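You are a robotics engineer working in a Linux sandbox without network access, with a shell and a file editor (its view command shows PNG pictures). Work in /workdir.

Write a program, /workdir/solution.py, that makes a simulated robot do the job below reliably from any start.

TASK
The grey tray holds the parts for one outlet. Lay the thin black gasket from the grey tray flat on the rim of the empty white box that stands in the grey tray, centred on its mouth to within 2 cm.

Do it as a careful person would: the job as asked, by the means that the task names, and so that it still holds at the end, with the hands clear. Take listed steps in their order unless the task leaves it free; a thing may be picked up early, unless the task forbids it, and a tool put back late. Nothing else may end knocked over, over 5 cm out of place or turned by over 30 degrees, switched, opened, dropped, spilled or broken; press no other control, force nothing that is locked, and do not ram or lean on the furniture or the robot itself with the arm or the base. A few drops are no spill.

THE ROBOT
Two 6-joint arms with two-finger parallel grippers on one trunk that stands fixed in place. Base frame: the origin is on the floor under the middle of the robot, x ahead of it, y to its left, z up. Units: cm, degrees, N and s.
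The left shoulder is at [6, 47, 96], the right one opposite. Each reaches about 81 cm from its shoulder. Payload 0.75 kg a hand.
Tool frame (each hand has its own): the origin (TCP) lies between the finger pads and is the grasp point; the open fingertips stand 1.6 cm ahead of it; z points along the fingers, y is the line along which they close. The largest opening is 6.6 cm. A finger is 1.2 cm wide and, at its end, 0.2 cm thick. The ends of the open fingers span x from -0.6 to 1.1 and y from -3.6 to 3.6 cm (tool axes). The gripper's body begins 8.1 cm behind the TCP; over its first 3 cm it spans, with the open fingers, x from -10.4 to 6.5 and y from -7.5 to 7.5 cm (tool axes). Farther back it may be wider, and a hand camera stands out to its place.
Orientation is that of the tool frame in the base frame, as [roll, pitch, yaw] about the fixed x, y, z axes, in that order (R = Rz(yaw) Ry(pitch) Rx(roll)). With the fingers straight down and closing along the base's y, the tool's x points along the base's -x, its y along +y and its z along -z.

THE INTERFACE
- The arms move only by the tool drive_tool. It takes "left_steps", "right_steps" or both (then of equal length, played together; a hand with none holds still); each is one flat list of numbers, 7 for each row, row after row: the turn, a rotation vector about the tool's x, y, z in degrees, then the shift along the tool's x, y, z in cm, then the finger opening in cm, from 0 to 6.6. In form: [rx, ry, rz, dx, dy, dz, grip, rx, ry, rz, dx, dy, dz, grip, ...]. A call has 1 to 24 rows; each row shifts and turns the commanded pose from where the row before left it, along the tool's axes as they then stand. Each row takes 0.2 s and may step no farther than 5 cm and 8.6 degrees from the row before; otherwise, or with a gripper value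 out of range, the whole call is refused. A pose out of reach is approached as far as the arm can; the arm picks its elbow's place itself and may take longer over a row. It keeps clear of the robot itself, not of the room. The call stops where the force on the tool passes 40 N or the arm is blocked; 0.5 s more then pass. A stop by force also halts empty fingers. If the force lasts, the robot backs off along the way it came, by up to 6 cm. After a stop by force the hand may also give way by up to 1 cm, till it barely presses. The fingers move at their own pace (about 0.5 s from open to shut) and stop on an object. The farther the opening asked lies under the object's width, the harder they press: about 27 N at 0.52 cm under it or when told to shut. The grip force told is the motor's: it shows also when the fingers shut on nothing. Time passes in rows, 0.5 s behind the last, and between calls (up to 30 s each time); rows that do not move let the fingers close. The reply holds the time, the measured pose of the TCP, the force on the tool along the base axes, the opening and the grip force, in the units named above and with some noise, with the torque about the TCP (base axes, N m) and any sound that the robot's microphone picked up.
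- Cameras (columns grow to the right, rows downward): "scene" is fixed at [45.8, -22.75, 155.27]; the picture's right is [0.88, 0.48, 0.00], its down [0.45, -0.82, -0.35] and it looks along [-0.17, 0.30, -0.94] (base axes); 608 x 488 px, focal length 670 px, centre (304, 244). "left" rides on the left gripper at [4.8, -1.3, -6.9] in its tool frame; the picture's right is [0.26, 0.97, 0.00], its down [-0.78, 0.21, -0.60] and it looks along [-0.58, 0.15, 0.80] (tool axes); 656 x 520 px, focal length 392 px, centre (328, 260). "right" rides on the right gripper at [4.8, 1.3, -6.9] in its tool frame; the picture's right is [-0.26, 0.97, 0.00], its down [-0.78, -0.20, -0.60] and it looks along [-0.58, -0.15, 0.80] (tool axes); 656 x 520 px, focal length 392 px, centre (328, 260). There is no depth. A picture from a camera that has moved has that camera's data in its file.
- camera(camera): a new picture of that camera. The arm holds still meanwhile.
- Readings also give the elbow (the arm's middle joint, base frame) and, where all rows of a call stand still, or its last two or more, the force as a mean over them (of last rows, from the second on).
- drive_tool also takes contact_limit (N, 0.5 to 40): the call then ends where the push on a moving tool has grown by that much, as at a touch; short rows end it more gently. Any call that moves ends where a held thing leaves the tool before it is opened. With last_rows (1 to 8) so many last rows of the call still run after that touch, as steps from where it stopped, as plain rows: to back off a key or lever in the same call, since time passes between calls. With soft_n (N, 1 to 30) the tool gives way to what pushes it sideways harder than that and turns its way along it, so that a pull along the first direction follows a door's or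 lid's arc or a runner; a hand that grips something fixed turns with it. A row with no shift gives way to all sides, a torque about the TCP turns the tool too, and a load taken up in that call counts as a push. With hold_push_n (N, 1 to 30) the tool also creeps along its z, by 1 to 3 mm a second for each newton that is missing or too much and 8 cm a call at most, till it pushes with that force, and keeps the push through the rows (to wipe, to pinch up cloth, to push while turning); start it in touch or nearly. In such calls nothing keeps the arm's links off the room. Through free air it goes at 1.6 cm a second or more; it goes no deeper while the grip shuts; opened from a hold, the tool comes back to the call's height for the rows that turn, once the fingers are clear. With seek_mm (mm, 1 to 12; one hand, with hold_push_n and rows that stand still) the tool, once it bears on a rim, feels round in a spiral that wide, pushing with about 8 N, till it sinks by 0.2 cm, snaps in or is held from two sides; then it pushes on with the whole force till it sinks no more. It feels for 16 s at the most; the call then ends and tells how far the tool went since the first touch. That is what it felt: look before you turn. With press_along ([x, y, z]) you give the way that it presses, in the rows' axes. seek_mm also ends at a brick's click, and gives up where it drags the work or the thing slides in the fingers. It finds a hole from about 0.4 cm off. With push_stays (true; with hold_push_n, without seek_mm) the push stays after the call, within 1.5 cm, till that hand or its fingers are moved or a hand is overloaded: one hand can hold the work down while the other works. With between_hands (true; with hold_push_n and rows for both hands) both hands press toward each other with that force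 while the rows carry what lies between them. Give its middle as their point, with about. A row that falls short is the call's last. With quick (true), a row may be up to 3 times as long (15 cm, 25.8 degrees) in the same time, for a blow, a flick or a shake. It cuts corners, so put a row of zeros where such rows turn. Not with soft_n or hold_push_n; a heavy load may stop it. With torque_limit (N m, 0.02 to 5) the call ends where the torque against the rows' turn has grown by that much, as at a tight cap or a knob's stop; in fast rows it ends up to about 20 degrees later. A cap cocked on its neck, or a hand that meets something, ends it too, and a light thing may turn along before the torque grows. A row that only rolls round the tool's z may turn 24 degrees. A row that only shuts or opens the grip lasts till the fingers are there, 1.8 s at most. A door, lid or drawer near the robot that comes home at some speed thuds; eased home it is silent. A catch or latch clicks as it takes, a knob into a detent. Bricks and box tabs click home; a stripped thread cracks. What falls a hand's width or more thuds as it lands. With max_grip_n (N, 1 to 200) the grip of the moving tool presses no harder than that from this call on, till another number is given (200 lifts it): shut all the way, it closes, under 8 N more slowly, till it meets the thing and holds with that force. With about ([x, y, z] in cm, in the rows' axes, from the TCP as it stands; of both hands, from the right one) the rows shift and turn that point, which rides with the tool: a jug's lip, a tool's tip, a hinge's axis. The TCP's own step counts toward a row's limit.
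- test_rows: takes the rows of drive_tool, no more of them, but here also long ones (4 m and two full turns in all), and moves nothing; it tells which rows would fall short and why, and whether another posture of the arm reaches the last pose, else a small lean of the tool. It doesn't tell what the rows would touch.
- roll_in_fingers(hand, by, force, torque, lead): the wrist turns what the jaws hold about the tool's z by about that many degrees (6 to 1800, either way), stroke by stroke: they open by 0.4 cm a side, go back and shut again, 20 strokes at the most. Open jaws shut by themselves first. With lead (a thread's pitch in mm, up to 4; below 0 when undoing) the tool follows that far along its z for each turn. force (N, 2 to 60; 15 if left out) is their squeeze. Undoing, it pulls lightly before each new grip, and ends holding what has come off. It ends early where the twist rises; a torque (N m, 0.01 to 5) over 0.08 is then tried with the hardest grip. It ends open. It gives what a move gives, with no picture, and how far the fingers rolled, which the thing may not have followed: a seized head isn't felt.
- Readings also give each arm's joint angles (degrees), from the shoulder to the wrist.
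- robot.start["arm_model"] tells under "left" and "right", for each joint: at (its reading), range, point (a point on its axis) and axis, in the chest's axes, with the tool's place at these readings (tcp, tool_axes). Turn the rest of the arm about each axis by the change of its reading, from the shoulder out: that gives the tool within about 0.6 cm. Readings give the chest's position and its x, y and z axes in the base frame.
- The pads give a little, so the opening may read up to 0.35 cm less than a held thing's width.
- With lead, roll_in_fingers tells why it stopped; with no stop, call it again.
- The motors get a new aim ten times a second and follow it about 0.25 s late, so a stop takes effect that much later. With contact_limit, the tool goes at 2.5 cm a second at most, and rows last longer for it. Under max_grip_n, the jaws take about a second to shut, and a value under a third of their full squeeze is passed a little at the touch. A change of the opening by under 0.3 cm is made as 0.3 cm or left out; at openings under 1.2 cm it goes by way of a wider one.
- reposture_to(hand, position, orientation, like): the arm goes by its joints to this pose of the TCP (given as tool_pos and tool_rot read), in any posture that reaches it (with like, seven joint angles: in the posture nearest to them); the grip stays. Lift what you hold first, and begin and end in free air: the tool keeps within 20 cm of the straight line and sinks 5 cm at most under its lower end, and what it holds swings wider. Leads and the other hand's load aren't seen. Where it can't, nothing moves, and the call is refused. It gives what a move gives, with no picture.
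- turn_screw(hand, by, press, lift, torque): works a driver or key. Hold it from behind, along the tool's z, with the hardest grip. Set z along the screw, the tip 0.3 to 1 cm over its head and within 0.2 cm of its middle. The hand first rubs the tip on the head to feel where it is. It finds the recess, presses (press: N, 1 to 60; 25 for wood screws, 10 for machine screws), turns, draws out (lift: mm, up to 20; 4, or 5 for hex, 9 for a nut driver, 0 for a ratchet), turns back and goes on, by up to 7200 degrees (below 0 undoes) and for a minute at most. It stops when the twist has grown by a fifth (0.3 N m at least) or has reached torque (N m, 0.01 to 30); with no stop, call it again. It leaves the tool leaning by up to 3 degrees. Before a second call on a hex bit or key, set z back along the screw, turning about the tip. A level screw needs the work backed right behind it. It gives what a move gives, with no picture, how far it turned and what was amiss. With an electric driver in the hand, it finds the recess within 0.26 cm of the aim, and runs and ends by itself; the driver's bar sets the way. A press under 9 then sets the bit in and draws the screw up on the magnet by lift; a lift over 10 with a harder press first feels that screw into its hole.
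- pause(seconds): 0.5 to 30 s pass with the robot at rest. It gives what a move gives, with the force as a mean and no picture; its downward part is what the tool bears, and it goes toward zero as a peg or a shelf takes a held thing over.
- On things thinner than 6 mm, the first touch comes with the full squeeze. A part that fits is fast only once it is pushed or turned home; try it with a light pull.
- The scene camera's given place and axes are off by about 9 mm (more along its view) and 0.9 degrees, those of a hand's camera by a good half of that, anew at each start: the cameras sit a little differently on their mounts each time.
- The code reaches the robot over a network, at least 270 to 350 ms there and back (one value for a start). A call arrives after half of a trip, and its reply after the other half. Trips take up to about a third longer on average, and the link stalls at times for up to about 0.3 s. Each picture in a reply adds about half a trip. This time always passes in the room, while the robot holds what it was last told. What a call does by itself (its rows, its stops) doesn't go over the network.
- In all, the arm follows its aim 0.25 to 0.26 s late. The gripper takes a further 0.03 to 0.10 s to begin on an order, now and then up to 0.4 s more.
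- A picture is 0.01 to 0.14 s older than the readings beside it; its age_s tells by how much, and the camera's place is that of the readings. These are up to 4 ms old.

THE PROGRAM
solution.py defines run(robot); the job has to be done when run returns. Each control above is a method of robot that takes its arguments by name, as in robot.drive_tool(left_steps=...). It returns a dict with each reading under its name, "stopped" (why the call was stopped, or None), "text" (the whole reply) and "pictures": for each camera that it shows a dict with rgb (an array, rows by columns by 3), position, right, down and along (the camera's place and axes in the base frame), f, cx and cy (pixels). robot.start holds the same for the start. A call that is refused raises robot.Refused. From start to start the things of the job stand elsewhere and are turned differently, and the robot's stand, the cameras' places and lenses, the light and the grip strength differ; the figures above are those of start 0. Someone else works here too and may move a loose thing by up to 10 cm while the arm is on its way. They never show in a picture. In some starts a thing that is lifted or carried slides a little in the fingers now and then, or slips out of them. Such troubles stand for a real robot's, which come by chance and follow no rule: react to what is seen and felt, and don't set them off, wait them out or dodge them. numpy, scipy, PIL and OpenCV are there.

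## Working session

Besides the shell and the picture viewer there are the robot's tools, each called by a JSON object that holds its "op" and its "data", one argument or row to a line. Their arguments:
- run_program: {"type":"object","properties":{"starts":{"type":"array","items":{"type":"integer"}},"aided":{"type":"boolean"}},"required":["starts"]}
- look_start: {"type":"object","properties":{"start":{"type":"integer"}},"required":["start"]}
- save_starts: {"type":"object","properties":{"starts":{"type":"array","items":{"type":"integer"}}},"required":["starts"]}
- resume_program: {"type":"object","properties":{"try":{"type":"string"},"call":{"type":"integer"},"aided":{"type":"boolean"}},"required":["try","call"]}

Start 0 reads:
time: 0.0
left_tool_pos: [32.86, 13.11, 102.1]
left_tool_rot: [179.5, -0.4, 179.9]
left_force: [-0.3, 0.7, 0.5]
left_wrist_torque: [0.05, 0.03, -0.04]
left_grip_width: 6.59
left_grip_force: 0.1
left_joint angles: [51.6, 15.0, 0.0, 77.6, 0.1, 88.1, 51.5]
left_elbow: [14.41, 36.41, 123.39]
right_tool_pos: [26.23, -12.36, 107.18]
right_tool_rot: [-179.5, -0.3, -180.0]
right_force: [-0.3, -0.2, -0.1]
right_wrist_torque: [0.04, -0.05, -0.02]
right_grip_width: 6.59
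right_grip_force: 0.1
right_joint angles: [59.7, 8.8, 0.0, 76.6, 0.0, 95.3, 59.6]
right_elbow: [11.3, -38.0, 124.7]
chest position: [-0.01, -0.02, 95.98]
chest axes: [[1.0, -0.0002, 0.0], [0.0002, 1.0, 0.0], [0.0, 0.0, 1.0]]
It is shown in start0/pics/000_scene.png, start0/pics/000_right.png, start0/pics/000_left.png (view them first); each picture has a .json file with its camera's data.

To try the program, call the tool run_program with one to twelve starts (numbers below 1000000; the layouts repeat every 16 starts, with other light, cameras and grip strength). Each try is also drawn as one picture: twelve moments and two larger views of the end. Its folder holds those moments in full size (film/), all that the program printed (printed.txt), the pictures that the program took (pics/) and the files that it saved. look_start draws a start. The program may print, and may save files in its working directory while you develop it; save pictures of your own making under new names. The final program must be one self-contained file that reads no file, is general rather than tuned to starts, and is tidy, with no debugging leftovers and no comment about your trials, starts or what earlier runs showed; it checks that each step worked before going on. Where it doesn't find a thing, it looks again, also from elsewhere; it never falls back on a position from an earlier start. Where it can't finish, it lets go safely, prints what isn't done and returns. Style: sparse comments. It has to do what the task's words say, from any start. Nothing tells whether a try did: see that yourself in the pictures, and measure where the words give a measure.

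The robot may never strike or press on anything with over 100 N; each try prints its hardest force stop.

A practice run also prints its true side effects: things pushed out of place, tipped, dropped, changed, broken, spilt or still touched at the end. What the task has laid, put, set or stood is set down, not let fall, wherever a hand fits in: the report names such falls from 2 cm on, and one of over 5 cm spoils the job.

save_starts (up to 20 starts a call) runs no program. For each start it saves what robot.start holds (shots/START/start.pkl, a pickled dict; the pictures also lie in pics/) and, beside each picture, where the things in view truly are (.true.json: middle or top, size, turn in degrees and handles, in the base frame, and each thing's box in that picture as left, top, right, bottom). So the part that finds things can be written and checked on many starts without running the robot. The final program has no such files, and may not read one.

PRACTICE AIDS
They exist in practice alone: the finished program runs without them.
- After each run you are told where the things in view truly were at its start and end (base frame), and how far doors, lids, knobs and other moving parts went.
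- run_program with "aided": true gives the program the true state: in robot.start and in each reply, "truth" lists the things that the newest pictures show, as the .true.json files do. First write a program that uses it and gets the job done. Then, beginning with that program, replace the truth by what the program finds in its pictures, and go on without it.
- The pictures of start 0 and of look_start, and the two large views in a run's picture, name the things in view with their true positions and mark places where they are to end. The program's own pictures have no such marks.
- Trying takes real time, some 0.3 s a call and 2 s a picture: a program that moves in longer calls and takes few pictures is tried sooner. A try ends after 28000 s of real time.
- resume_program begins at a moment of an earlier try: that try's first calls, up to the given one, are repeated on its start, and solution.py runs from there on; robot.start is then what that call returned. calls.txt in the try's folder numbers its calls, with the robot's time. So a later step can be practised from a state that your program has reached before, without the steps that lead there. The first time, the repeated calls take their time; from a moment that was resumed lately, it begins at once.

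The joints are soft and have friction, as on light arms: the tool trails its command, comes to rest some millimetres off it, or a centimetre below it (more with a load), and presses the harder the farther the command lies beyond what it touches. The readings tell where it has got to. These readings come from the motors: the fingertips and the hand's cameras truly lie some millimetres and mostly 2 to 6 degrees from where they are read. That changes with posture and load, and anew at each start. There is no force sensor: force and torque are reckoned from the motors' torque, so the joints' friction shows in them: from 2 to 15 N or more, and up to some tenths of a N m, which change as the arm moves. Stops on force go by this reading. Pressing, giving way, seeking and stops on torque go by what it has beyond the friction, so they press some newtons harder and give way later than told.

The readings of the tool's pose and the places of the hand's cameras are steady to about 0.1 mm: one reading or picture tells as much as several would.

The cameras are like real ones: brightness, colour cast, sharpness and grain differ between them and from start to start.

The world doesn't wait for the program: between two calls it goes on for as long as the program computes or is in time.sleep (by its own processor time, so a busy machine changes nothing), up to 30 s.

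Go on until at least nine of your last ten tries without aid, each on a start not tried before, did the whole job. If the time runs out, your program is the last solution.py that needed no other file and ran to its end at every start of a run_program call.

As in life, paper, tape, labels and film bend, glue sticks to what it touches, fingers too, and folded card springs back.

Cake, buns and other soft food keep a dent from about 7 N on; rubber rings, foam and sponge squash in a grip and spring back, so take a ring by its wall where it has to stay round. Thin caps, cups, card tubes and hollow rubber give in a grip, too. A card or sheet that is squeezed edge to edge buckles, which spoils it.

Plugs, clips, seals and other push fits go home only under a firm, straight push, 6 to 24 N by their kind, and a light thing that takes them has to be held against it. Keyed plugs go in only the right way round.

```bash
cd /workdir; ls -laR . | head -50; cat start0/pics/*.json; nproc; free -g; python3 -c "import cv2,scipy,numpy;print(cv2.__version__,scipy.__version__,numpy.__version__)"; pip list 2>/dev/null
```

```text
.:
total 16
drwxr-xr-x  4 agent agent 4096 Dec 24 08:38 .
drwxr-xr-x 22 root  root  4096 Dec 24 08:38 ..
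drwxr-xr-x  2 agent agent 4096 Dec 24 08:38 pics
drwxr-xr-x  3 agent agent 4096 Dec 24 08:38 start0

./pics:
total 8
drwxr-xr-x 2 agent agent 4096 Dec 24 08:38 .
drwxr-xr-x 4 agent agent 4096 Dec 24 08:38 ..

./start0:
total 12
drwxr-xr-x 3 agent agent 4096 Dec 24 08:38 .
drwxr-xr-x 4 agent agent 4096 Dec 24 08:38 ..
drwxr-xr-x 2 agent agent 4096 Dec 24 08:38 pics

./start0/pics:
total 1180
drwxr-xr-x 2 agent agent   4096 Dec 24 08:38 .
drwxr-xr-x 3 agent agent   4096 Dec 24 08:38 ..
-rw-r--r-- 1 agent agent    194 Jan  1  1970 000_left.json
-rw-r--r-- 1 agent agent 383717 Jan  1  1970 000_left.png
-rw-r--r-- 1 agent agent    197 Jan  1  1970 000_right.json
-rw-r--r-- 1 agent agent 412237 Jan  1  1970 000_right.png
-rw-r--r-- 1 agent agent    195 Jan  1  1970 000_scene.json
-rw-r--r-- 1 agent agent 388356 Jan  1  1970 000_scene.png
{"position": [28.13, 11.73, 109.05], "right": [-0.2565, 0.9665, 0.0095], "down": [0.78, 0.2011, 0.5927], "along": [0.5708, 0.1594, -0.8054], "f": 392.1, "cx": 328.0, "cy": 260.0, "age_s": 0.085}{"position": [21.43, -11.03, 114.17], "right": [0.2542, 0.967, -0.0108], "down": [0.7789, -0.1981, 0.5951], "along": [0.5733, -0.1597, -0.8037], "f": 392.1, "cx": 328.0, "cy": 260.0, "age_s": 0.08}{"position": [45.8, -22.75, 155.27], "right": [0.8771, 0.4803, 0.0], "down": [0.4505, -0.8226, -0.3469], "along": [-0.1666, 0.3043, -0.9379], "f": 670.4, "cx": 304.0, "cy": 244.0, "age_s": 0.083}2
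               total        used        free      shared  buff/cache   available
Mem:               3           0           3           0           0           3
Swap:              0           0           0
4.12.0 1.16.1 2.3.5
```

View /workdir/start0/pics/000_scene.png

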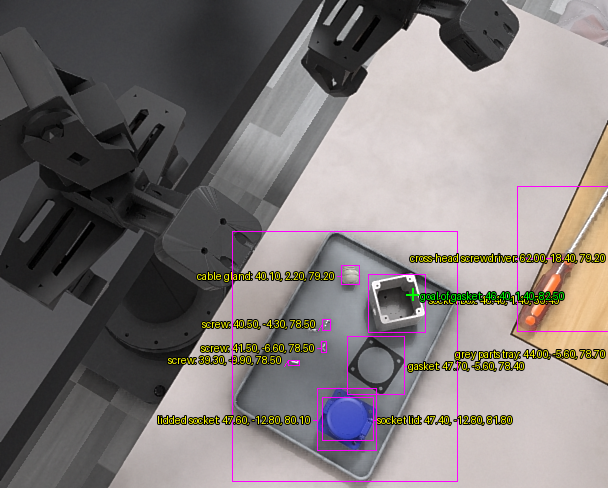

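View /workdir/start0/pics/000_right.png

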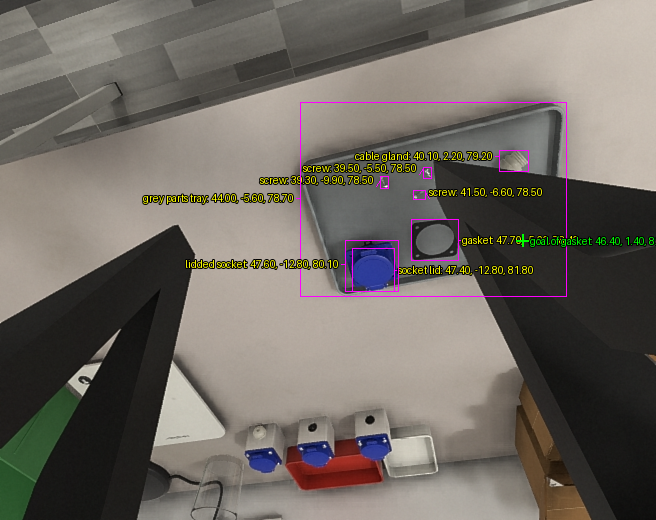

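View /workdir/start0/pics/000_left.png

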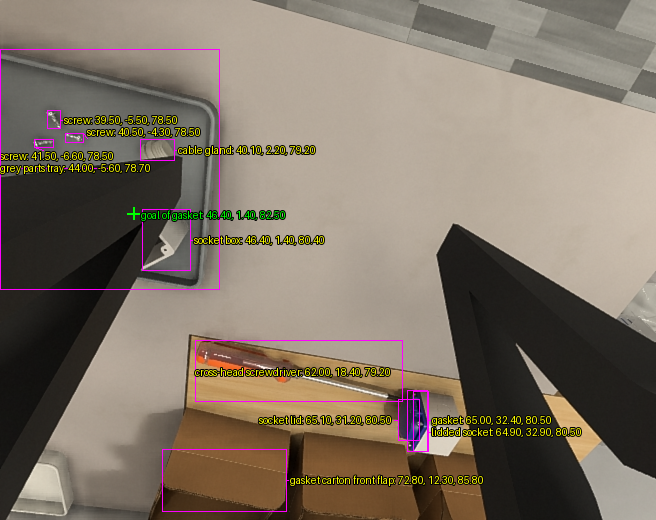

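{"op": "save_starts", "data": {
  "starts": [0,1,2,3,4,5,6,7,8,9,10,11,12,13,14,15]
}}

```text
shots/0: start.pkl, pics/000_scene.true.json, pics/000_right.true.json, pics/000_left.true.json
shots/1: start.pkl, pics/000_scene.true.json, pics/000_right.true.json, pics/000_left.true.json
shots/2: start.pkl, pics/000_scene.true.json, pics/000_right.true.json, pics/000_left.true.json
shots/3: start.pkl, pics/000_scene.true.json, pics/000_right.true.json, pics/000_left.true.json
shots/4: start.pkl, pics/000_scene.true.json, pics/000_right.true.json, pics/000_left.true.json
shots/5: start.pkl, pics/000_scene.true.json, pics/000_right.true.json, pics/000_left.true.json
shots/6: start.pkl, pics/000_scene.true.json, pics/000_right.true.json, pics/000_left.true.json
shots/7: start.pkl, pics/000_scene.true.json, pics/000_right.true.json, pics/000_left.true.json
shots/8: start.pkl, pics/000_scene.true.json, pics/000_right.true.json, pics/000_left.true.json
shots/9: start.pkl, pics/000_scene.true.json, pics/000_right.true.json, pics/000_left.true.json
shots/10: start.pkl, pics/000_scene.true.json, pics/000_right.true.json, pics/000_left.true.json
shots/11: start.pkl, pics/000_scene.true.json, pics/000_right.true.json, pics/000_left.true.json
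shots/12: start.pkl, pics/000_scene.true.json, pics/000_right.true.json, pics/000_left.true.json
shots/13: start.pkl, pics/000_scene.true.json, pics/000_right.true.json, pics/000_left.true.json
shots/14: start.pkl, pics/000_scene.true.json, pics/000_right.true.json, pics/000_left.true.json
shots/15: start.pkl, pics/000_scene.true.json, pics/000_right.true.json, pics/000_left.true.json
```

```bash
cd /workdir; ls -R shots/0; cat shots/0/pics/000_scene.true.json; echo; python3 -c "
import pickle
s=pickle.load(open('shots/0/start.pkl','rb'))
for k,v in s.items():
    if k=='pictures':
        for c,p in v.items(): print(c,{a:(b.shape if a=='rgb' else b) for a,b in p.items()})
    else: print(k,v)
"
python3 -c "
import pickle,cv2,numpy as np
for g in range(4):
  ims=[]
  for i in range(g*4,g*4+4):
    s=pickle.load(open(f'shots/{i}/start.pkl','rb'))
    im=s['pictures']['scene']['rgb'][:,:,::-1].copy()
    cv2.putText(im,str(i),(10,30),0,1,(0,255,0),2)
    ims.append(cv2.resize(im,(608,488)))
  cv2.imwrite(f'pics/m{g}.png',np.vstack([np.hstack(ims[:2]),np.hstack(ims[2:])]))
"
```

```text
shots/0:
pics
start.pkl

shots/0/pics:
000_left.json
000_left.png
000_left.true.json
000_right.json
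000_right.png
000_right.true.json
000_scene.json
000_scene.png
000_scene.true.json
{"time_s": 0.0, "things": [{"name": "gasket", "centre": [47.7, -5.6, 78.4], "size": [5.0, 5.0, 0.1], "yaw": -96.0, "tilt": 0, "foot_top_z": [78.3, 78.4], "box": [347, 336, 404, 394]}, {"name": "socket box rim", "top": [46.4, 1.4, 82.5], "size": [5.2, 5.2], "yaw": -49.0}, {"name": "cable gland", "centre": [40.1, 2.2, 79.2], "size": [1.8, 2.1, 2.0], "yaw": 125.0, "tilt": 91, "foot_top_z": [78.3, 80.2], "box": [341, 265, 359, 284]}, {"name": "socket box", "centre": [46.4, 1.4, 80.4], "size": [5.0, 5.0, 4.2], "yaw": -49.0, "tilt": 0, "foot_top_z": [78.3, 82.5], "box": [368, 274, 425, 332]}, {"name": "screw", "centre": [40.5, -4.3, 78.5], "size": [0.6, 0.6, 1.3], "yaw": 158.0, "tilt": 82, "foot_top_z": [78.0, 79.0], "box": [322, 319, 330, 330]}, {"name": "screw", "centre": [39.5, -5.5, 78.5], "size": [0.6, 0.6, 1.3], "yaw": -87.0, "tilt": 82, "foot_top_z": [78.0, 79.0]}, {"name": "screw", "centre": [39.3, -9.9, 78.5], "size": [0.6, 0.6, 1.3], "yaw": 88.0, "tilt": 82, "foot_top_z": [78.0, 79.0], "box": [288, 360, 299, 365]}, {"name": "screw", "centre": [41.5, -6.6, 78.5], "size": [0.6, 0.6, 1.3], "yaw": -2.0, "tilt": 82, "foot_top_z": [78.0, 79.0], "box": [321, 341, 326, 352]}, {"name": "grey parts tray", "centre": [44.0, -5.6, 78.7], "size": [24.0, 17.0, 1.4], "yaw": -90.0, "tilt": 0, "foot_top_z": [78.0, 79.4], "box": [232, 231, 457, 481]}, {"name": "socket lid", "centre": [47.4, -12.8, 81.8], "handles": [[45.0, -12.8, 81.7]], "moves": "turns", "axis": [0.0, 1.0, 0.0], "pivot": [49.8, -12.8, 81.7], "now": -0.0, "shut_open": [0.0, 115.0], "box": [322, 397, 373, 440]}, {"name": "lidded socket", "centre": [47.6, -12.8, 80.1], "size": [5.0, 5.2, 3.7], "yaw": -90.0, "tilt": 0, "foot_top_z": [78.3,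 82.0], "box": [317, 388, 376, 450]}, {"name": "cross-head screwdriver", "centre": [62.0, 18.4, 79.2], "size": [2.3, 2.7, 24.0], "yaw": -96.0, "tilt": 90, "foot_top_z": [78.0, 80.3], "handles": [[61.2, 10.8, 79.2]], "box": [517, 186, 608, 331]}, {"name": "socket lid", "centre": [65.1, 31.2, 80.5], "handles": [[67.4, 31.3, 80.5]], "moves": "turns", "axis": [0.0, 0.0, -1.0], "pivot": [62.6, 31.3, 80.5], "now": -0.0, "shut_open": [0.0, 115.0]}, {"name": "gasket", "centre": [65.0, 32.4, 80.5], "size": [5.0, 5.0, 0.1], "yaw": -99.0, "tilt": 90, "foot_top_z": [78.0, 83.0]}, {"name": "lidded socket", "centre": [64.9, 32.9, 80.5], "size": [5.0, 5.2, 3.7], "yaw": -105.0, "tilt": 90, "foot_top_z": [78.0, 83.0]}, {"name": "gasket carton front flap", "centre": [72.8, 12.3, 85.8], "handles": [[72.6, 12.3, 87.2]], "moves": "turns", "axis": [-0.14, -0.99, 0.0], "pivot": [73.1, 12.2, 83.5], "now": 8.0, "shut_open": [-90.0, 8.0]}]}
stopped None
text time: 0.0
left_tool_pos: [32.86, 13.11, 102.1]
left_tool_rot: [179.5, -0.4, 179.9]
left_force: [-0.3, 0.7, 0.5]
left_wrist_torque: [0.05, 0.03, -0.04]
left_grip_width: 6.59
left_grip_force: 0.1
left_joint angles: [51.6, 15.0, 0.0, 77.6, 0.1, 88.1, 51.5]
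left_elbow: [14.41, 36.41, 123.39]
right_tool_pos: [26.23, -12.36, 107.18]
right_tool_rot: [-179.5, -0.3, -180.0]
right_force: [-0.3, -0.2, -0.1]
right_wrist_torque: [0.04, -0.05, -0.02]
right_grip_width: 6.59
right_grip_force: 0.1
right_joint angles: [59.7, 8.8, 0.0, 76.6, 0.0, 95.3, 59.6]
right_elbow: [11.3, -38.0, 124.7]
chest position: [-0.01, -0.02, 95.98]
chest axes: [[1.0, -0.0002, 0.0], [0.0002, 1.0, 0.0], [0.0, 0.0, 1.0]]
time 0.0
left_tool_pos [32.86, 13.11, 102.1]
left_tool_rot [179.5, -0.4, 179.9]
left_force [-0.3, 0.7, 0.5]
left_wrist_torque [0.05, 0.03, -0.04]
left_grip_width 6.59
left_grip_force 0.1
left_joint angles [51.6, 15.0, 0.0, 77.6, 0.1, 88.1, 51.5]
left_elbow [14.41, 36.41, 123.39]
right_tool_pos [26.23, -12.36, 107.18]
right_tool_rot [-179.5, -0.3, -180.0]
right_force [-0.3, -0.2, -0.1]
right_wrist_torque [0.04, -0.05, -0.02]
right_grip_width 6.59
right_grip_force 0.1
right_joint angles [59.7, 8.8, 0.0, 76.6, 0.0, 95.3, 59.6]
right_elbow [11.3, -38.0, 124.7]
chest position [-0.01, -0.02, 95.98]
chest axes [[1.0, -0.0002, 0.0], [0.0002, 1.0, 0.0], [0.0, 0.0, 1.0]]
scene {'position': array([ 45.8 , -22.75, 155.27]), 'right': array([0.8771, 0.4803, 0.    ]), 'down': array([ 0.4505, -0.8226, -0.3469]), 'along': array([-0.1666,  0.3043, -0.9379]), 'f': 670.4, 'cx': 304.0, 'cy': 244.0, 'age_s': 0.083, 'rgb': (488, 608, 3)}
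right {'position': array([ 21.43, -11.03, 114.17]), 'right': array([ 0.2542,  0.967 , -0.0108]), 'down': array([ 0.7789, -0.1981,  0.5951]), 'along': array([ 0.5733, -0.1597, -0.8037]), 'f': 392.1, 'cx': 328.0, 'cy': 260.0, 'age_s': 0.08, 'rgb': (520, 656, 3)}
left {'position': array([ 28.13,  11.73, 109.05]), 'right': array([-0.2565,  0.9665,  0.0095]), 'down': array([0.78  , 0.2011, 0.5927]), 'along': array([ 0.5708,  0.1594, -0.8054]), 'f': 392.1, 'cx': 328.0, 'cy': 260.0, 'age_s': 0.085, 'rgb': (520, 656, 3)}
arm_model {'left': {'at': [51.56, 14.99, 0.0, 77.61, 0.08, 88.08, 51.46], 'range': [[-175.0, 175.0], [-104.0, 70.0], [0.0, 0.0], [2.0, 178.0], [-175.0, 175.0], [-105.0, 126.0], [-175.0, 175.0]], 'point': [[6.0, 47.0, -4.81], [6.0, 47.0, 0.0], [6.0, 47.0, 0.0], [14.4, 36.42, 27.44], [26.82, 20.77, 26.53], [33.04, 12.94, 26.07], [32.95, 13.03, 15.6]], 'axis': [[0.0, 0.0, -1.0], [0.7832, 0.6218, 0.0], [0.0, 0.0, 0.0], [0.7832, 0.6218, 0.0], [-0.6211, 0.7824, 0.0454], [0.7832, 0.6218, -0.0014], [0.0086, -0.0085, 0.9999]], 'slides': [False, False, False, False, False, False, False], 'tcp': [32.87, 13.11, 6.1], 'tool_axes': [[-1.0, 0.0008, 0.0078], [0.0009, 1.0, 0.0085], [-0.0078, 0.0085, -0.9999]]}, 'right': {'at': [59.72, 8.76, 0.0, 76.62, 0.02, 95.25, 59.64], 'range': [[-175.0, 175.0], [-104.0, 70.0], [0.0, 0.0], [2.0, 178.0], [-175.0, 175.0], [-105.0, 126.0], [-175.0, 175.0]], 'point': [[6.0, -47.0, -4.8], [6.0, -47.0, 0.0], [6.0, -47.0, 0.0], [11.27, -37.97, 28.74], [21.33, -20.75, 30.35], [26.35, -12.15, 31.16], [26.29, -12.25, 20.68]], 'axis': [[0.0, 0.0, 1.0], [-0.8636, 0.5043, 0.0], [0.0, 0.0, 0.0], [-0.8636, 0.5043, 0.0], [0.5026, 0.8608, 0.0805], [-0.8636, 0.5042, 0.0004], [-0.006, -0.0094, -0.9999]], 'slides': [False, False, False, False, False, False, False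], 'tcp': [26.24, -12.33, 11.18], 'tool_axes': [[-1.0, -0.0006, 0.0052], [-0.0007, 1.0, -0.0094], [-0.0052, -0.0094, -0.9999]]}}
```

View /workdir/pics/m0.png

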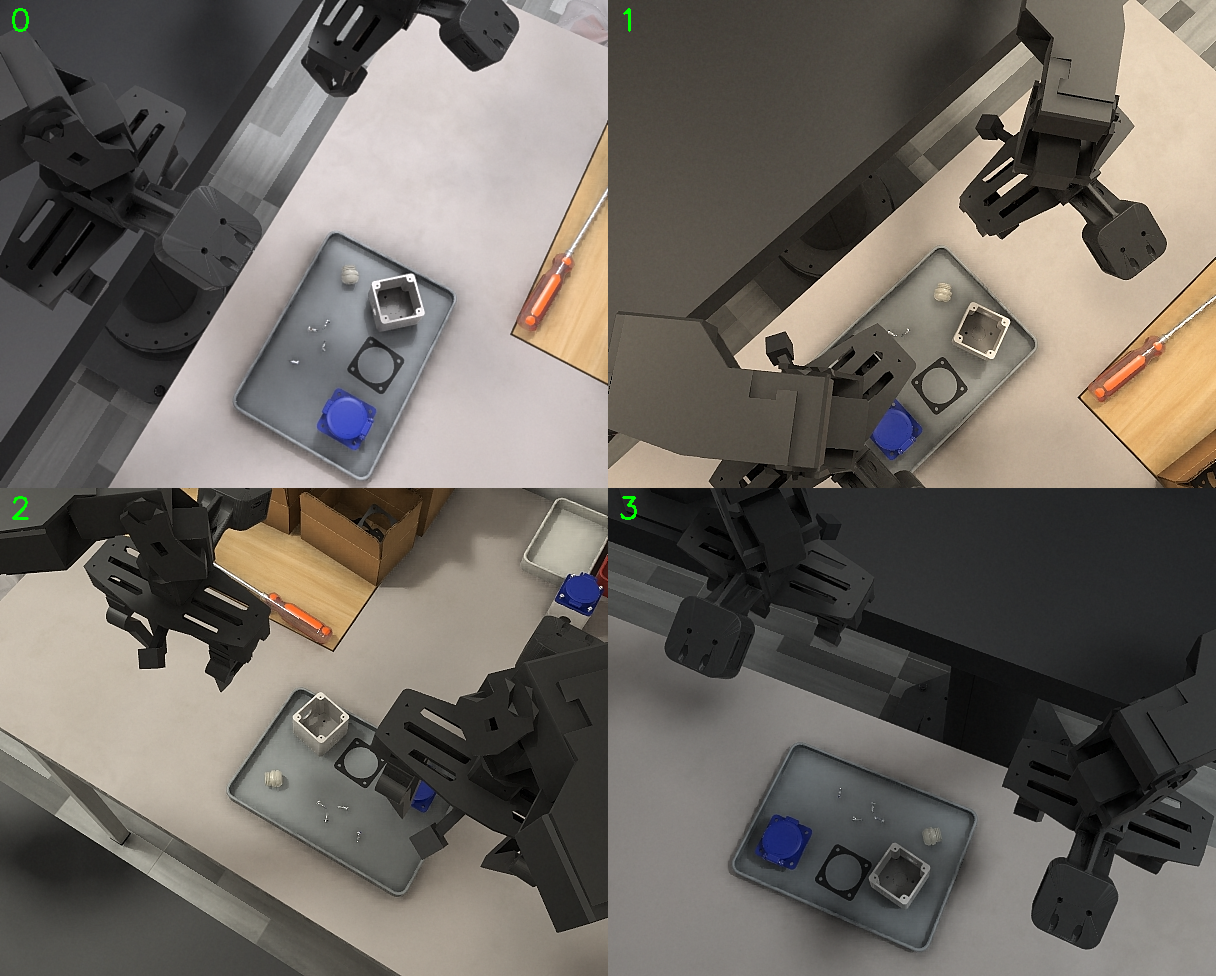

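View /workdir/pics/m1.png

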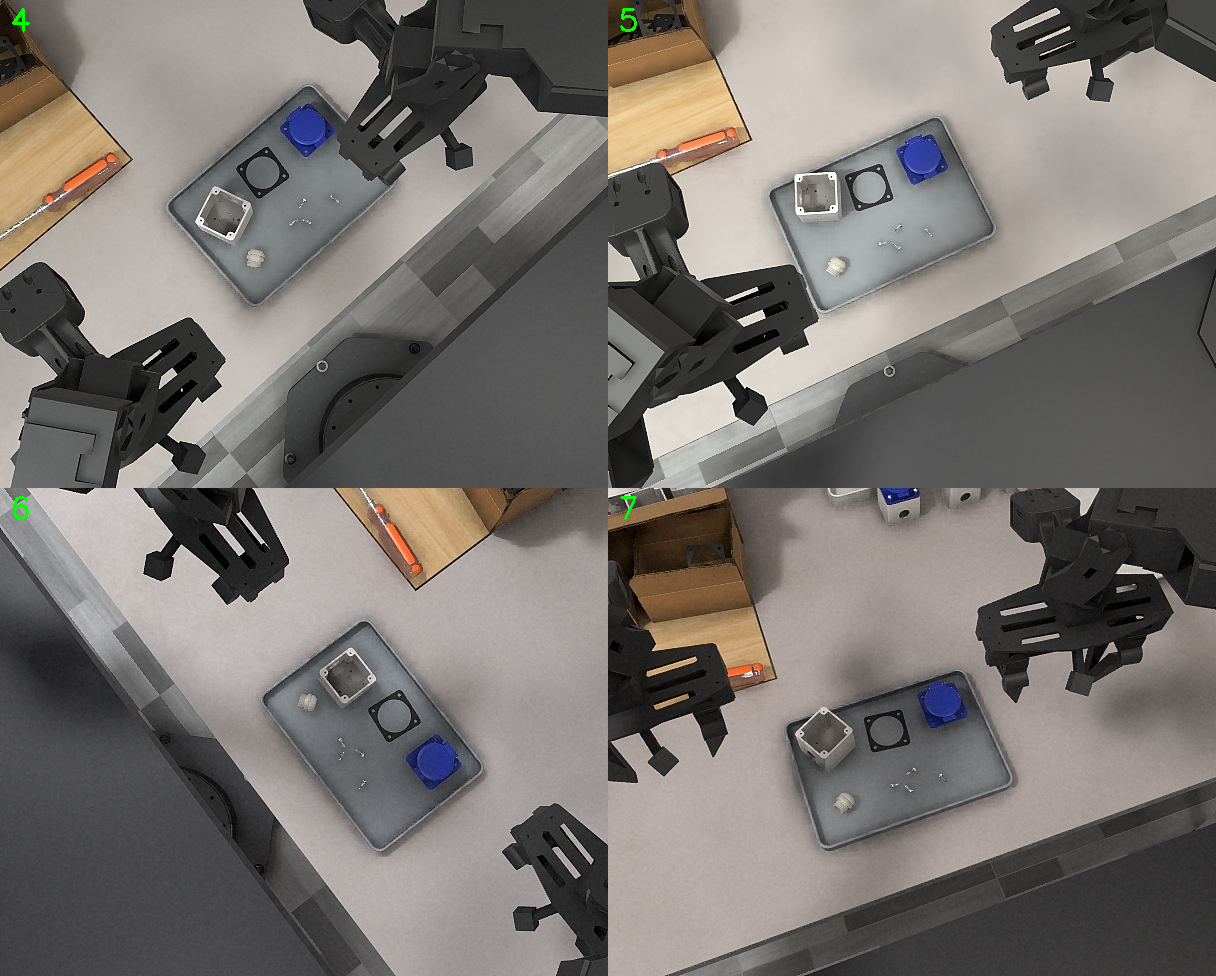

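View /workdir/pics/m2.png

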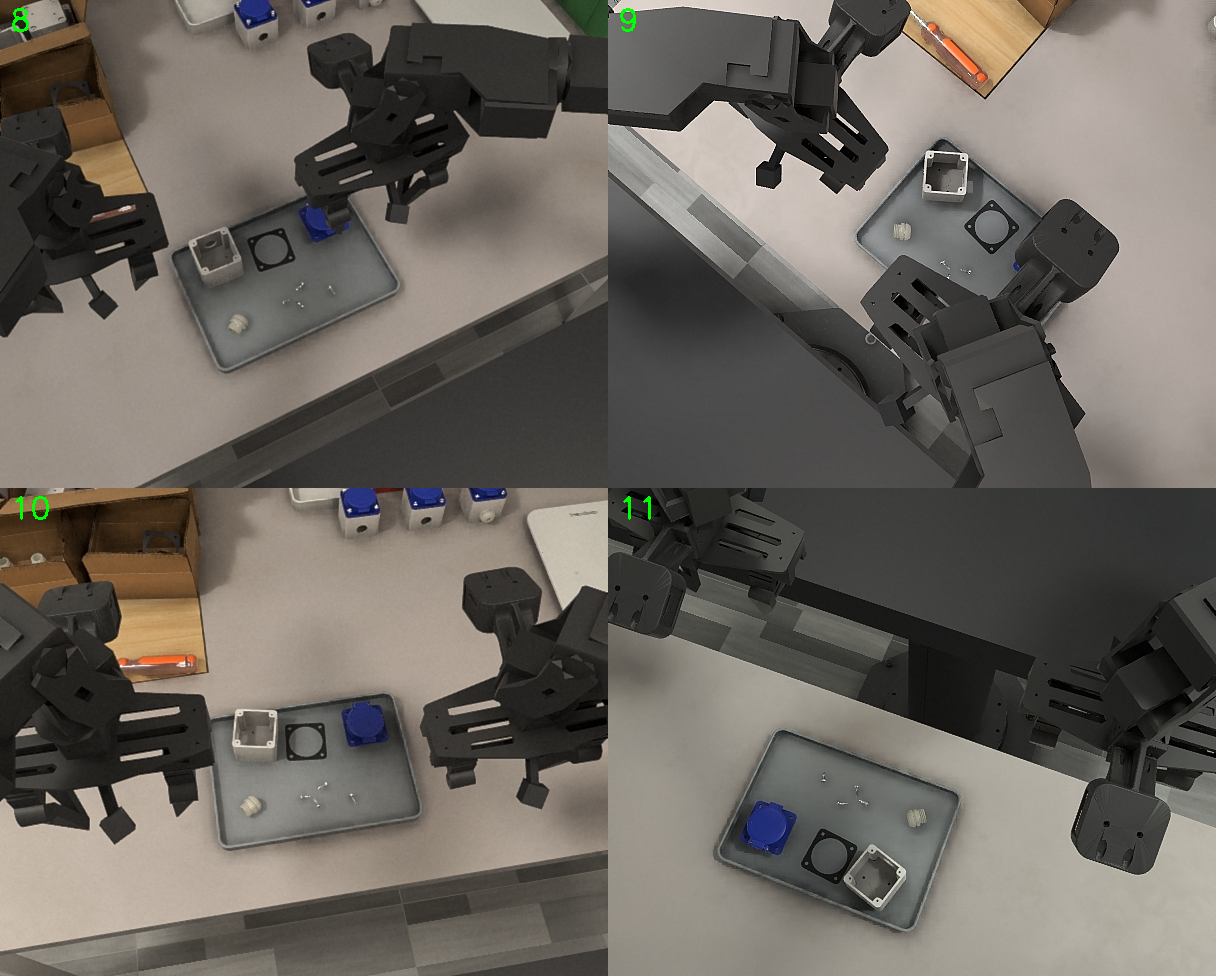

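View /workdir/pics/m3.png

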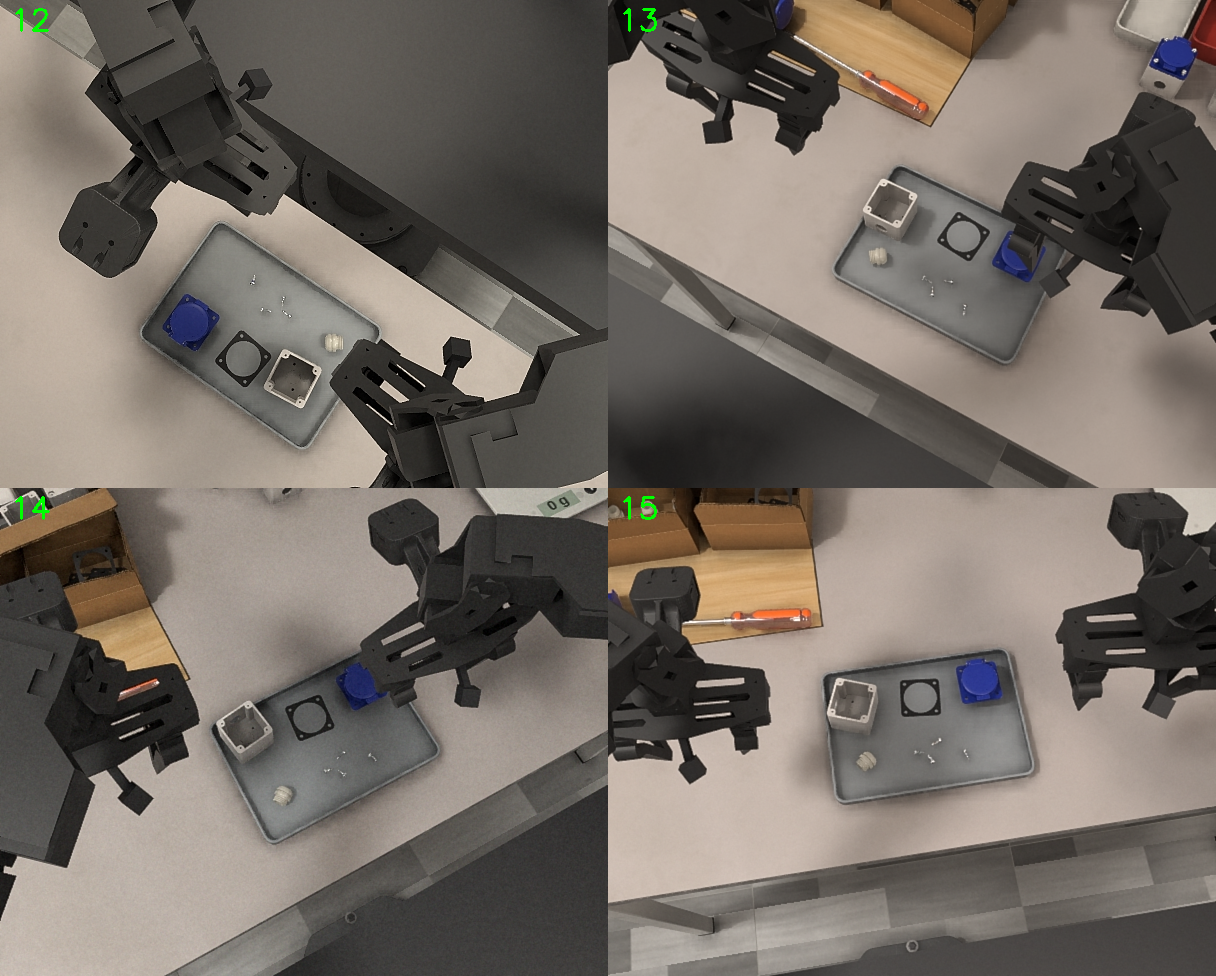

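```bash
cd /workdir; python3 -c "
import pickle,json,numpy as np
for i in range(16):
    s=pickle.load(open(f'shots/{i}/start.pkl','rb'))
    t=json.load(open(f'shots/{i}/pics/000_scene.true.json'))['things']
    print(i, 'L',s['left_tool_pos'],s['left_tool_rot'],'R',s['right_tool_pos'],s['right_tool_rot'],s['chest position'])
    for x in t:
        if x['name'] in('gasket','socket box','grey parts tray','lidded socket') and x['centre'][0]<56: print('    ',x['name'],x['centre'],x['size'],x['yaw'],x['foot_top_z'])
    print('    ',[(c,p['rgb'].shape,p['f']) for c,p in s['pictures'].items()], s['pictures']['scene']['position'])
"
python3 -c "
import pickle,json,cv2,numpy as np
ims=[]
for i in range(16):
    s=pickle.load(open(f'shots/{i}/start.pkl','rb'))
    t=json.load(open(f'shots/{i}/pics/000_scene.true.json'))['things']
    b=[x for x in t if x['name']=='socket box' and x['centre'][0]<56][0]['box']
    g=[x for x in t if x['name']=='gasket' and x['centre'][0]<56][0]['box']
    cx=(b[0]+b[2]+g[0]+g[2])//4; cy=(b[1]+b[3]+g[1]+g[3])//4
    im=s['pictures']['scene']['rgb'][cy-70:cy+70,cx-70:cx+70,::-1]
    ims.append(cv2.resize(im,(320,320),interpolation=cv2.INTER_CUBIC))
cv2.imwrite('pics/z.png',np.vstack([np.hstack(ims[k*4:k*4+4]) for k in range(4)]))
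"
```

```text
0 L [32.86, 13.11, 102.1] [179.5, -0.4, 179.9] R [26.23, -12.36, 107.18] [-179.5, -0.3, -180.0] [-0.01, -0.02, 95.98]
     gasket [47.7, -5.6, 78.4] [5.0, 5.0, 0.1] -96.0 [78.3, 78.4]
     socket box [46.4, 1.4, 80.4] [5.0, 5.0, 4.2] -49.0 [78.3, 82.5]
     grey parts tray [44.0, -5.6, 78.7] [24.0, 17.0, 1.4] -90.0 [78.0, 79.4]
     lidded socket [47.6, -12.8, 80.1] [5.0, 5.2, 3.7] -90.0 [78.3, 82.0]
     [('scene', (488, 608, 3), 670.4), ('right', (520, 656, 3), 392.1), ('left', (520, 656, 3), 392.1)] [ 45.8  -22.75 155.27]
1 L [34.74, 6.77, 97.94] [179.4, -0.3, 179.9] R [36.98, -19.53, 103.01] [-179.5, -0.5, -179.9] [-0.01, -0.01, 96.0]
     gasket [42.7, -10.6, 78.4] [5.0, 5.0, 0.1] -96.0 [78.3, 78.4]
     socket box [41.5, -3.0, 80.4] [5.0, 5.0, 4.2] -159.0 [78.3, 82.5]
     lidded socket [42.6, -17.8, 80.1] [5.0, 5.2, 3.7] -90.0 [78.3, 82.0]
     grey parts tray [39.0, -10.6, 78.7] [24.0, 17.0, 1.4] -90.0 [78.0, 79.4]
     [('scene', (488, 608, 3), 670.4), ('right', (520, 656, 3), 392.1), ('left', (520, 656, 3), 392.1)] [ 41.2  -14.55 158.12]
2 L [34.25, 9.04, 102.43] [179.3, -0.4, -180.0] R [30.78, -17.6, 106.44] [-179.4, -0.3, -179.9] [-0.01, 0.0, 96.01]
     gasket [42.7, -5.6, 78.4] [5.0, 5.0, 0.1] -96.0 [78.3, 78.4]
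     socket box [43.7, 0.8, 80.4] [5.0, 5.0, 4.2] 166.0 [78.3, 82.5]
     grey parts tray [39.0, -5.6, 78.7] [24.0, 17.0, 1.4] -90.0 [78.0, 79.4]
     lidded socket [42.6, -12.8, 80.1] [5.0, 5.2, 3.7] -90.0 [78.3, 82.0]
     [('scene', (488, 608, 3), 670.4), ('right', (520, 656, 3), 392.1), ('left', (520, 656, 3), 392.1)] [ 12.02 -16.11 153.52]
3 L [38.98, 15.18, 98.06] [179.5, -0.5, 179.9] R [32.22, -14.62, 103.34] [-179.4, -0.4, -179.9] [0.01, 0.02, 95.99]
     gasket [47.7, -5.6, 78.4] [5.0, 5.0, 0.1] -96.0 [78.3, 78.4]
     socket box [46.0, 0.7, 80.4] [5.0, 5.0, 4.2] -102.0 [78.3, 82.5]
     lidded socket [47.6, -12.8, 80.1] [5.0, 5.2, 3.7] -90.0 [78.3, 82.0]
     grey parts tray [44.0, -5.6, 78.7] [24.0, 17.0, 1.4] -90.0 [78.0, 79.4]
     [('scene', (488, 608, 3), 670.4), ('right', (520, 656, 3), 392.1), ('left', (520, 656, 3), 392.1)] [ 58.13   6.44 156.02]
4 L [33.32, 12.09, 103.19] [179.4, -0.4, 179.9] R [36.85, -19.77, 100.95] [-179.5, -0.4, -179.9] [0.01, 0.01, 96.0]
     gasket [47.7, -10.6, 78.4] [5.0, 5.0, 0.1] -96.0 [78.3, 78.4]
     lidded socket [47.6, -17.8, 80.1] [5.0, 5.2, 3.7] -90.0 [78.3, 82.0]
     grey parts tray [44.0, -10.6, 78.7] [24.0, 17.0, 1.4] -90.0 [78.0, 79.4]
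     socket box [46.2, -3.4, 80.4] [5.0, 5.0, 4.2] 22.0 [78.3, 82.5]
     [('scene', (488, 608, 3), 670.4), ('right', (520, 656, 3), 392.1), ('left', (520, 656, 3), 392.1)] [ 28.72   0.26 160.15]
5 L [28.45, 6.01, 106.71] [179.3, -0.3, 180.0] R [38.47, -30.46, 102.35] [-179.8, -0.6, 180.0] [-0.0, 0.02, 96.0]
     gasket [42.7, -10.6, 78.4] [5.0, 5.0, 0.1] -96.0 [78.3, 78.4]
     lidded socket [42.6, -17.8, 80.1] [5.0, 5.2, 3.7] -90.0 [78.3, 82.0]
     grey parts tray [39.0, -10.6, 78.7] [24.0, 17.0, 1.4] -90.0 [78.0, 79.4]
     socket box [43.6, -4.4, 80.4] [5.0, 5.0, 4.2] 159.0 [78.3, 82.5]
     [('scene', (488, 608, 3), 670.4), ('right', (520, 656, 3), 392.1), ('left', (520, 656, 3), 392.1)] [ 20.82  -6.76 158.75]
6 L [34.01, 9.97, 104.6] [179.3, -0.5, 180.0] R [40.9, -31.95, 97.17] [-179.8, -0.6, -179.9] [0.01, -0.0, 96.01]
     gasket [42.7, -10.6, 78.4] [5.0, 5.0, 0.1] -96.0 [78.3, 78.4]
     lidded socket [42.6, -17.8, 80.1] [5.0, 5.2, 3.7] -90.0 [78.3, 82.0]
     grey parts tray [39.0, -10.6, 78.7] [24.0, 17.0, 1.4] -90.0 [78.0, 79.4]
     socket box [40.5, -3.5, 80.4] [5.0, 5.0, 4.2] -180.0 [78.3, 82.5]
     [('scene', (488, 608, 3), 670.4), ('right', (520, 656, 3), 392.1), ('left', (520, 656, 3), 392.1)] [ 25.7  -10.59 161.23]
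7 L [36.55, 20.38, 100.73] [179.5, -0.5, 180.0] R [32.49, -14.03, 100.45] [-179.4, -0.4, 180.0] [0.01, -0.0, 95.99]
     gasket [42.7, -0.6, 78.4] [5.0, 5.0, 0.1] -96.0 [78.3, 78.4]
     lidded socket [42.6, -7.8, 80.1] [5.0, 5.2, 3.7] -90.0 [78.3, 82.0]
     socket box [43.1, 6.9, 80.4] [5.0, 5.0, 4.2] -151.0 [78.3, 82.5]
     grey parts tray [39.0, -0.6, 78.7] [24.0, 17.0, 1.4] -90.0 [78.0, 79.4]
     [('scene', (488, 608, 3), 670.4), ('right', (520, 656, 3), 392.1), ('left', (520, 656, 3), 392.1)] [  7.68   8.27 153.71]
8 L [37.14, 19.21, 97.99] [179.6, -0.5, 180.0] R [34.27, -8.58, 97.41] [-179.4, -0.4, -179.9] [-0.01, -0.01, 96.0]
     gasket [42.7, -0.6, 78.4] [5.0, 5.0, 0.1] -96.0 [78.3, 78.4]
     lidded socket [42.6, -7.8, 80.1] [5.0, 5.2, 3.7] -90.0 [78.3, 82.0]
     grey parts tray [39.0, -0.6, 78.7] [24.0, 17.0, 1.4] -90.0 [78.0, 79.4]
     socket box [43.6, 6.2, 80.4] [5.0, 5.0, 4.2] 88.0 [78.3, 82.5]
     [('scene', (488, 608, 3), 670.4), ('right', (520, 656, 3), 392.1), ('left', (520, 656, 3), 392.1)] [  7.49  12.43 154.46]
9 L [33.29, 12.02, 98.98] [179.4, -0.5, 179.9] R [27.13, -10.3, 106.74] [-179.4, -0.3, 180.0] [-0.01, 0.02, 96.0]
     gasket [42.7, -5.6, 78.4] [5.0, 5.0, 0.1] -96.0 [78.3, 78.4]
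     socket box [43.3, 2.5, 80.4] [5.0, 5.0, 4.2] 36.0 [78.3, 82.5]
     grey parts tray [39.0, -5.6, 78.7] [24.0, 17.0, 1.4] -90.0 [78.0, 79.4]
     lidded socket [42.6, -12.8, 80.1] [5.0, 5.2, 3.7] -90.0 [78.3, 82.0]
     [('scene', (488, 608, 3), 670.4), ('right', (520, 656, 3), 392.1), ('left', (520, 656, 3), 392.1)] [ 23.88  -7.09 158.58]
10 L [32.04, 15.11, 106.17] [179.5, -0.5, 180.0] R [32.18, -14.75, 101.7] [-179.5, -0.3, -179.9] [0.0, -0.0, 96.0]
     gasket [47.7, -0.6, 78.4] [5.0, 5.0, 0.1] -96.0 [78.3, 78.4]
     lidded socket [47.6, -7.8, 80.1] [5.0, 5.2, 3.7] -90.0 [78.3, 82.0]
     grey parts tray [44.0, -0.6, 78.7] [24.0, 17.0, 1.4] -90.0 [78.0, 79.4]
     socket box [48.5, 5.4, 80.4] [5.0, 5.0, 4.2] 168.0 [78.3, 82.5]
     [('scene', (488, 608, 3), 670.4), ('right', (520, 656, 3), 392.1), ('left', (520, 656, 3), 392.1)] [ 12.67   4.77 153.01]
11 L [36.07, 21.16, 103.87] [179.7, -0.5, 179.9] R [32.46, -14.06, 104.3] [-179.5, -0.5, -180.0] [-0.01, 0.0, 96.0]
     gasket [47.7, -0.6, 78.4] [5.0, 5.0, 0.1] -96.0 [78.3, 78.4]
     lidded socket [47.6, -7.8, 80.1] [5.0, 5.2, 3.7] -90.0 [78.3, 82.0]
     socket box [48.4, 5.5, 80.4] [5.0, 5.0, 4.2] -107.0 [78.3, 82.5]
     grey parts tray [44.0, -0.6, 78.7] [24.0, 17.0, 1.4] -90.0 [78.0, 79.4]
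     [('scene', (488, 608, 3), 670.4), ('right', (520, 656, 3), 392.1), ('left', (520, 656, 3), 392.1)] [ 57.18  12.77 154.89]
12 L [36.76, 20.0, 101.05] [179.5, -0.5, 179.9] R [28.66, -4.5, 105.23] [-179.3, -0.4, -179.9] [-0.0, 0.01, 96.0]
     gasket [42.7, 4.4, 78.4] [5.0, 5.0, 0.1] -96.0 [78.3, 78.4]
     socket box [41.1, 10.5, 80.4] [5.0, 5.0, 4.2] -173.0 [78.3, 82.5]
     grey parts tray [39.0, 4.4, 78.7] [24.0, 17.0, 1.4] -90.0 [78.0, 79.4]
     lidded socket [42.6, -2.8, 80.1] [5.0, 5.2, 3.7] -90.0 [78.3, 82.0]
     [('scene', (488, 608, 3), 670.4), ('right', (520, 656, 3), 392.1), ('left', (520, 656, 3), 392.1)] [ 36.9    9.52 158.88]
13 L [32.82, 26.01, 105.3] [179.6, -0.3, 179.9] R [35.24, -3.09, 99.57] [-179.2, -0.5, -179.9] [0.01, 0.0, 96.01]
     gasket [42.7, 9.4, 78.4] [5.0, 5.0, 0.1] -96.0 [78.3, 78.4]
     lidded socket [42.6, 2.2, 80.1] [5.0, 5.2, 3.7] -90.0 [78.3, 82.0]
     grey parts tray [39.0, 9.4, 78.7] [24.0, 17.0, 1.4] -90.0 [78.0, 79.4]
     socket box [40.8, 18.5, 80.4] [5.0, 5.0, 4.2] -89.0 [78.3, 82.5]
     [('scene', (488, 608, 3), 670.4), ('right', (520, 656, 3), 392.1), ('left', (520, 656, 3), 392.1)] [ 12.14  -0.72 154.74]
14 L [36.31, 20.83, 105.81] [179.5, -0.5, 179.9] R [34.18, -9.19, 99.47] [-179.4, -0.4, -180.0] [-0.0, -0.01, 96.0]
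     gasket [42.7, -0.6, 78.4] [5.0, 5.0, 0.1] -96.0 [78.3, 78.4]
     lidded socket [42.6, -7.8, 80.1] [5.0, 5.2, 3.7] -90.0 [78.3, 82.0]
     grey parts tray [39.0, -0.6, 78.7] [24.0, 17.0, 1.4] -90.0 [78.0, 79.4]
     socket box [44.0, 7.6, 80.4] [5.0, 5.0, 4.2] 99.0 [78.3, 82.5]
     [('scene', (488, 608, 3), 670.4), ('right', (520, 656, 3), 392.1), ('left', (520, 656, 3), 392.1)] [ 16.35  15.18 157.07]
15 L [38.41, 16.56, 96.95] [179.6, -0.5, -180.0] R [36.06, -21.22, 101.91] [-179.5, -0.4, -179.9] [0.02, 0.01, 95.99]
     gasket [47.7, -5.6, 78.4] [5.0, 5.0, 0.1] -96.0 [78.3, 78.4]
     socket box [46.9, 2.8, 80.4] [5.0, 5.0, 4.2] 159.0 [78.3, 82.5]
     lidded socket [47.6, -12.8, 80.1] [5.0, 5.2, 3.7] -90.0 [78.3, 82.0]
     grey parts tray [44.0, -5.6, 78.7] [24.0, 17.0, 1.4] -90.0 [78.0, 79.4]
     [('scene', (488, 608, 3), 670.4), ('right', (520, 656, 3), 392.1), ('left', (520, 656, 3), 392.1)] [ 15.7    0.66 155.85]
```

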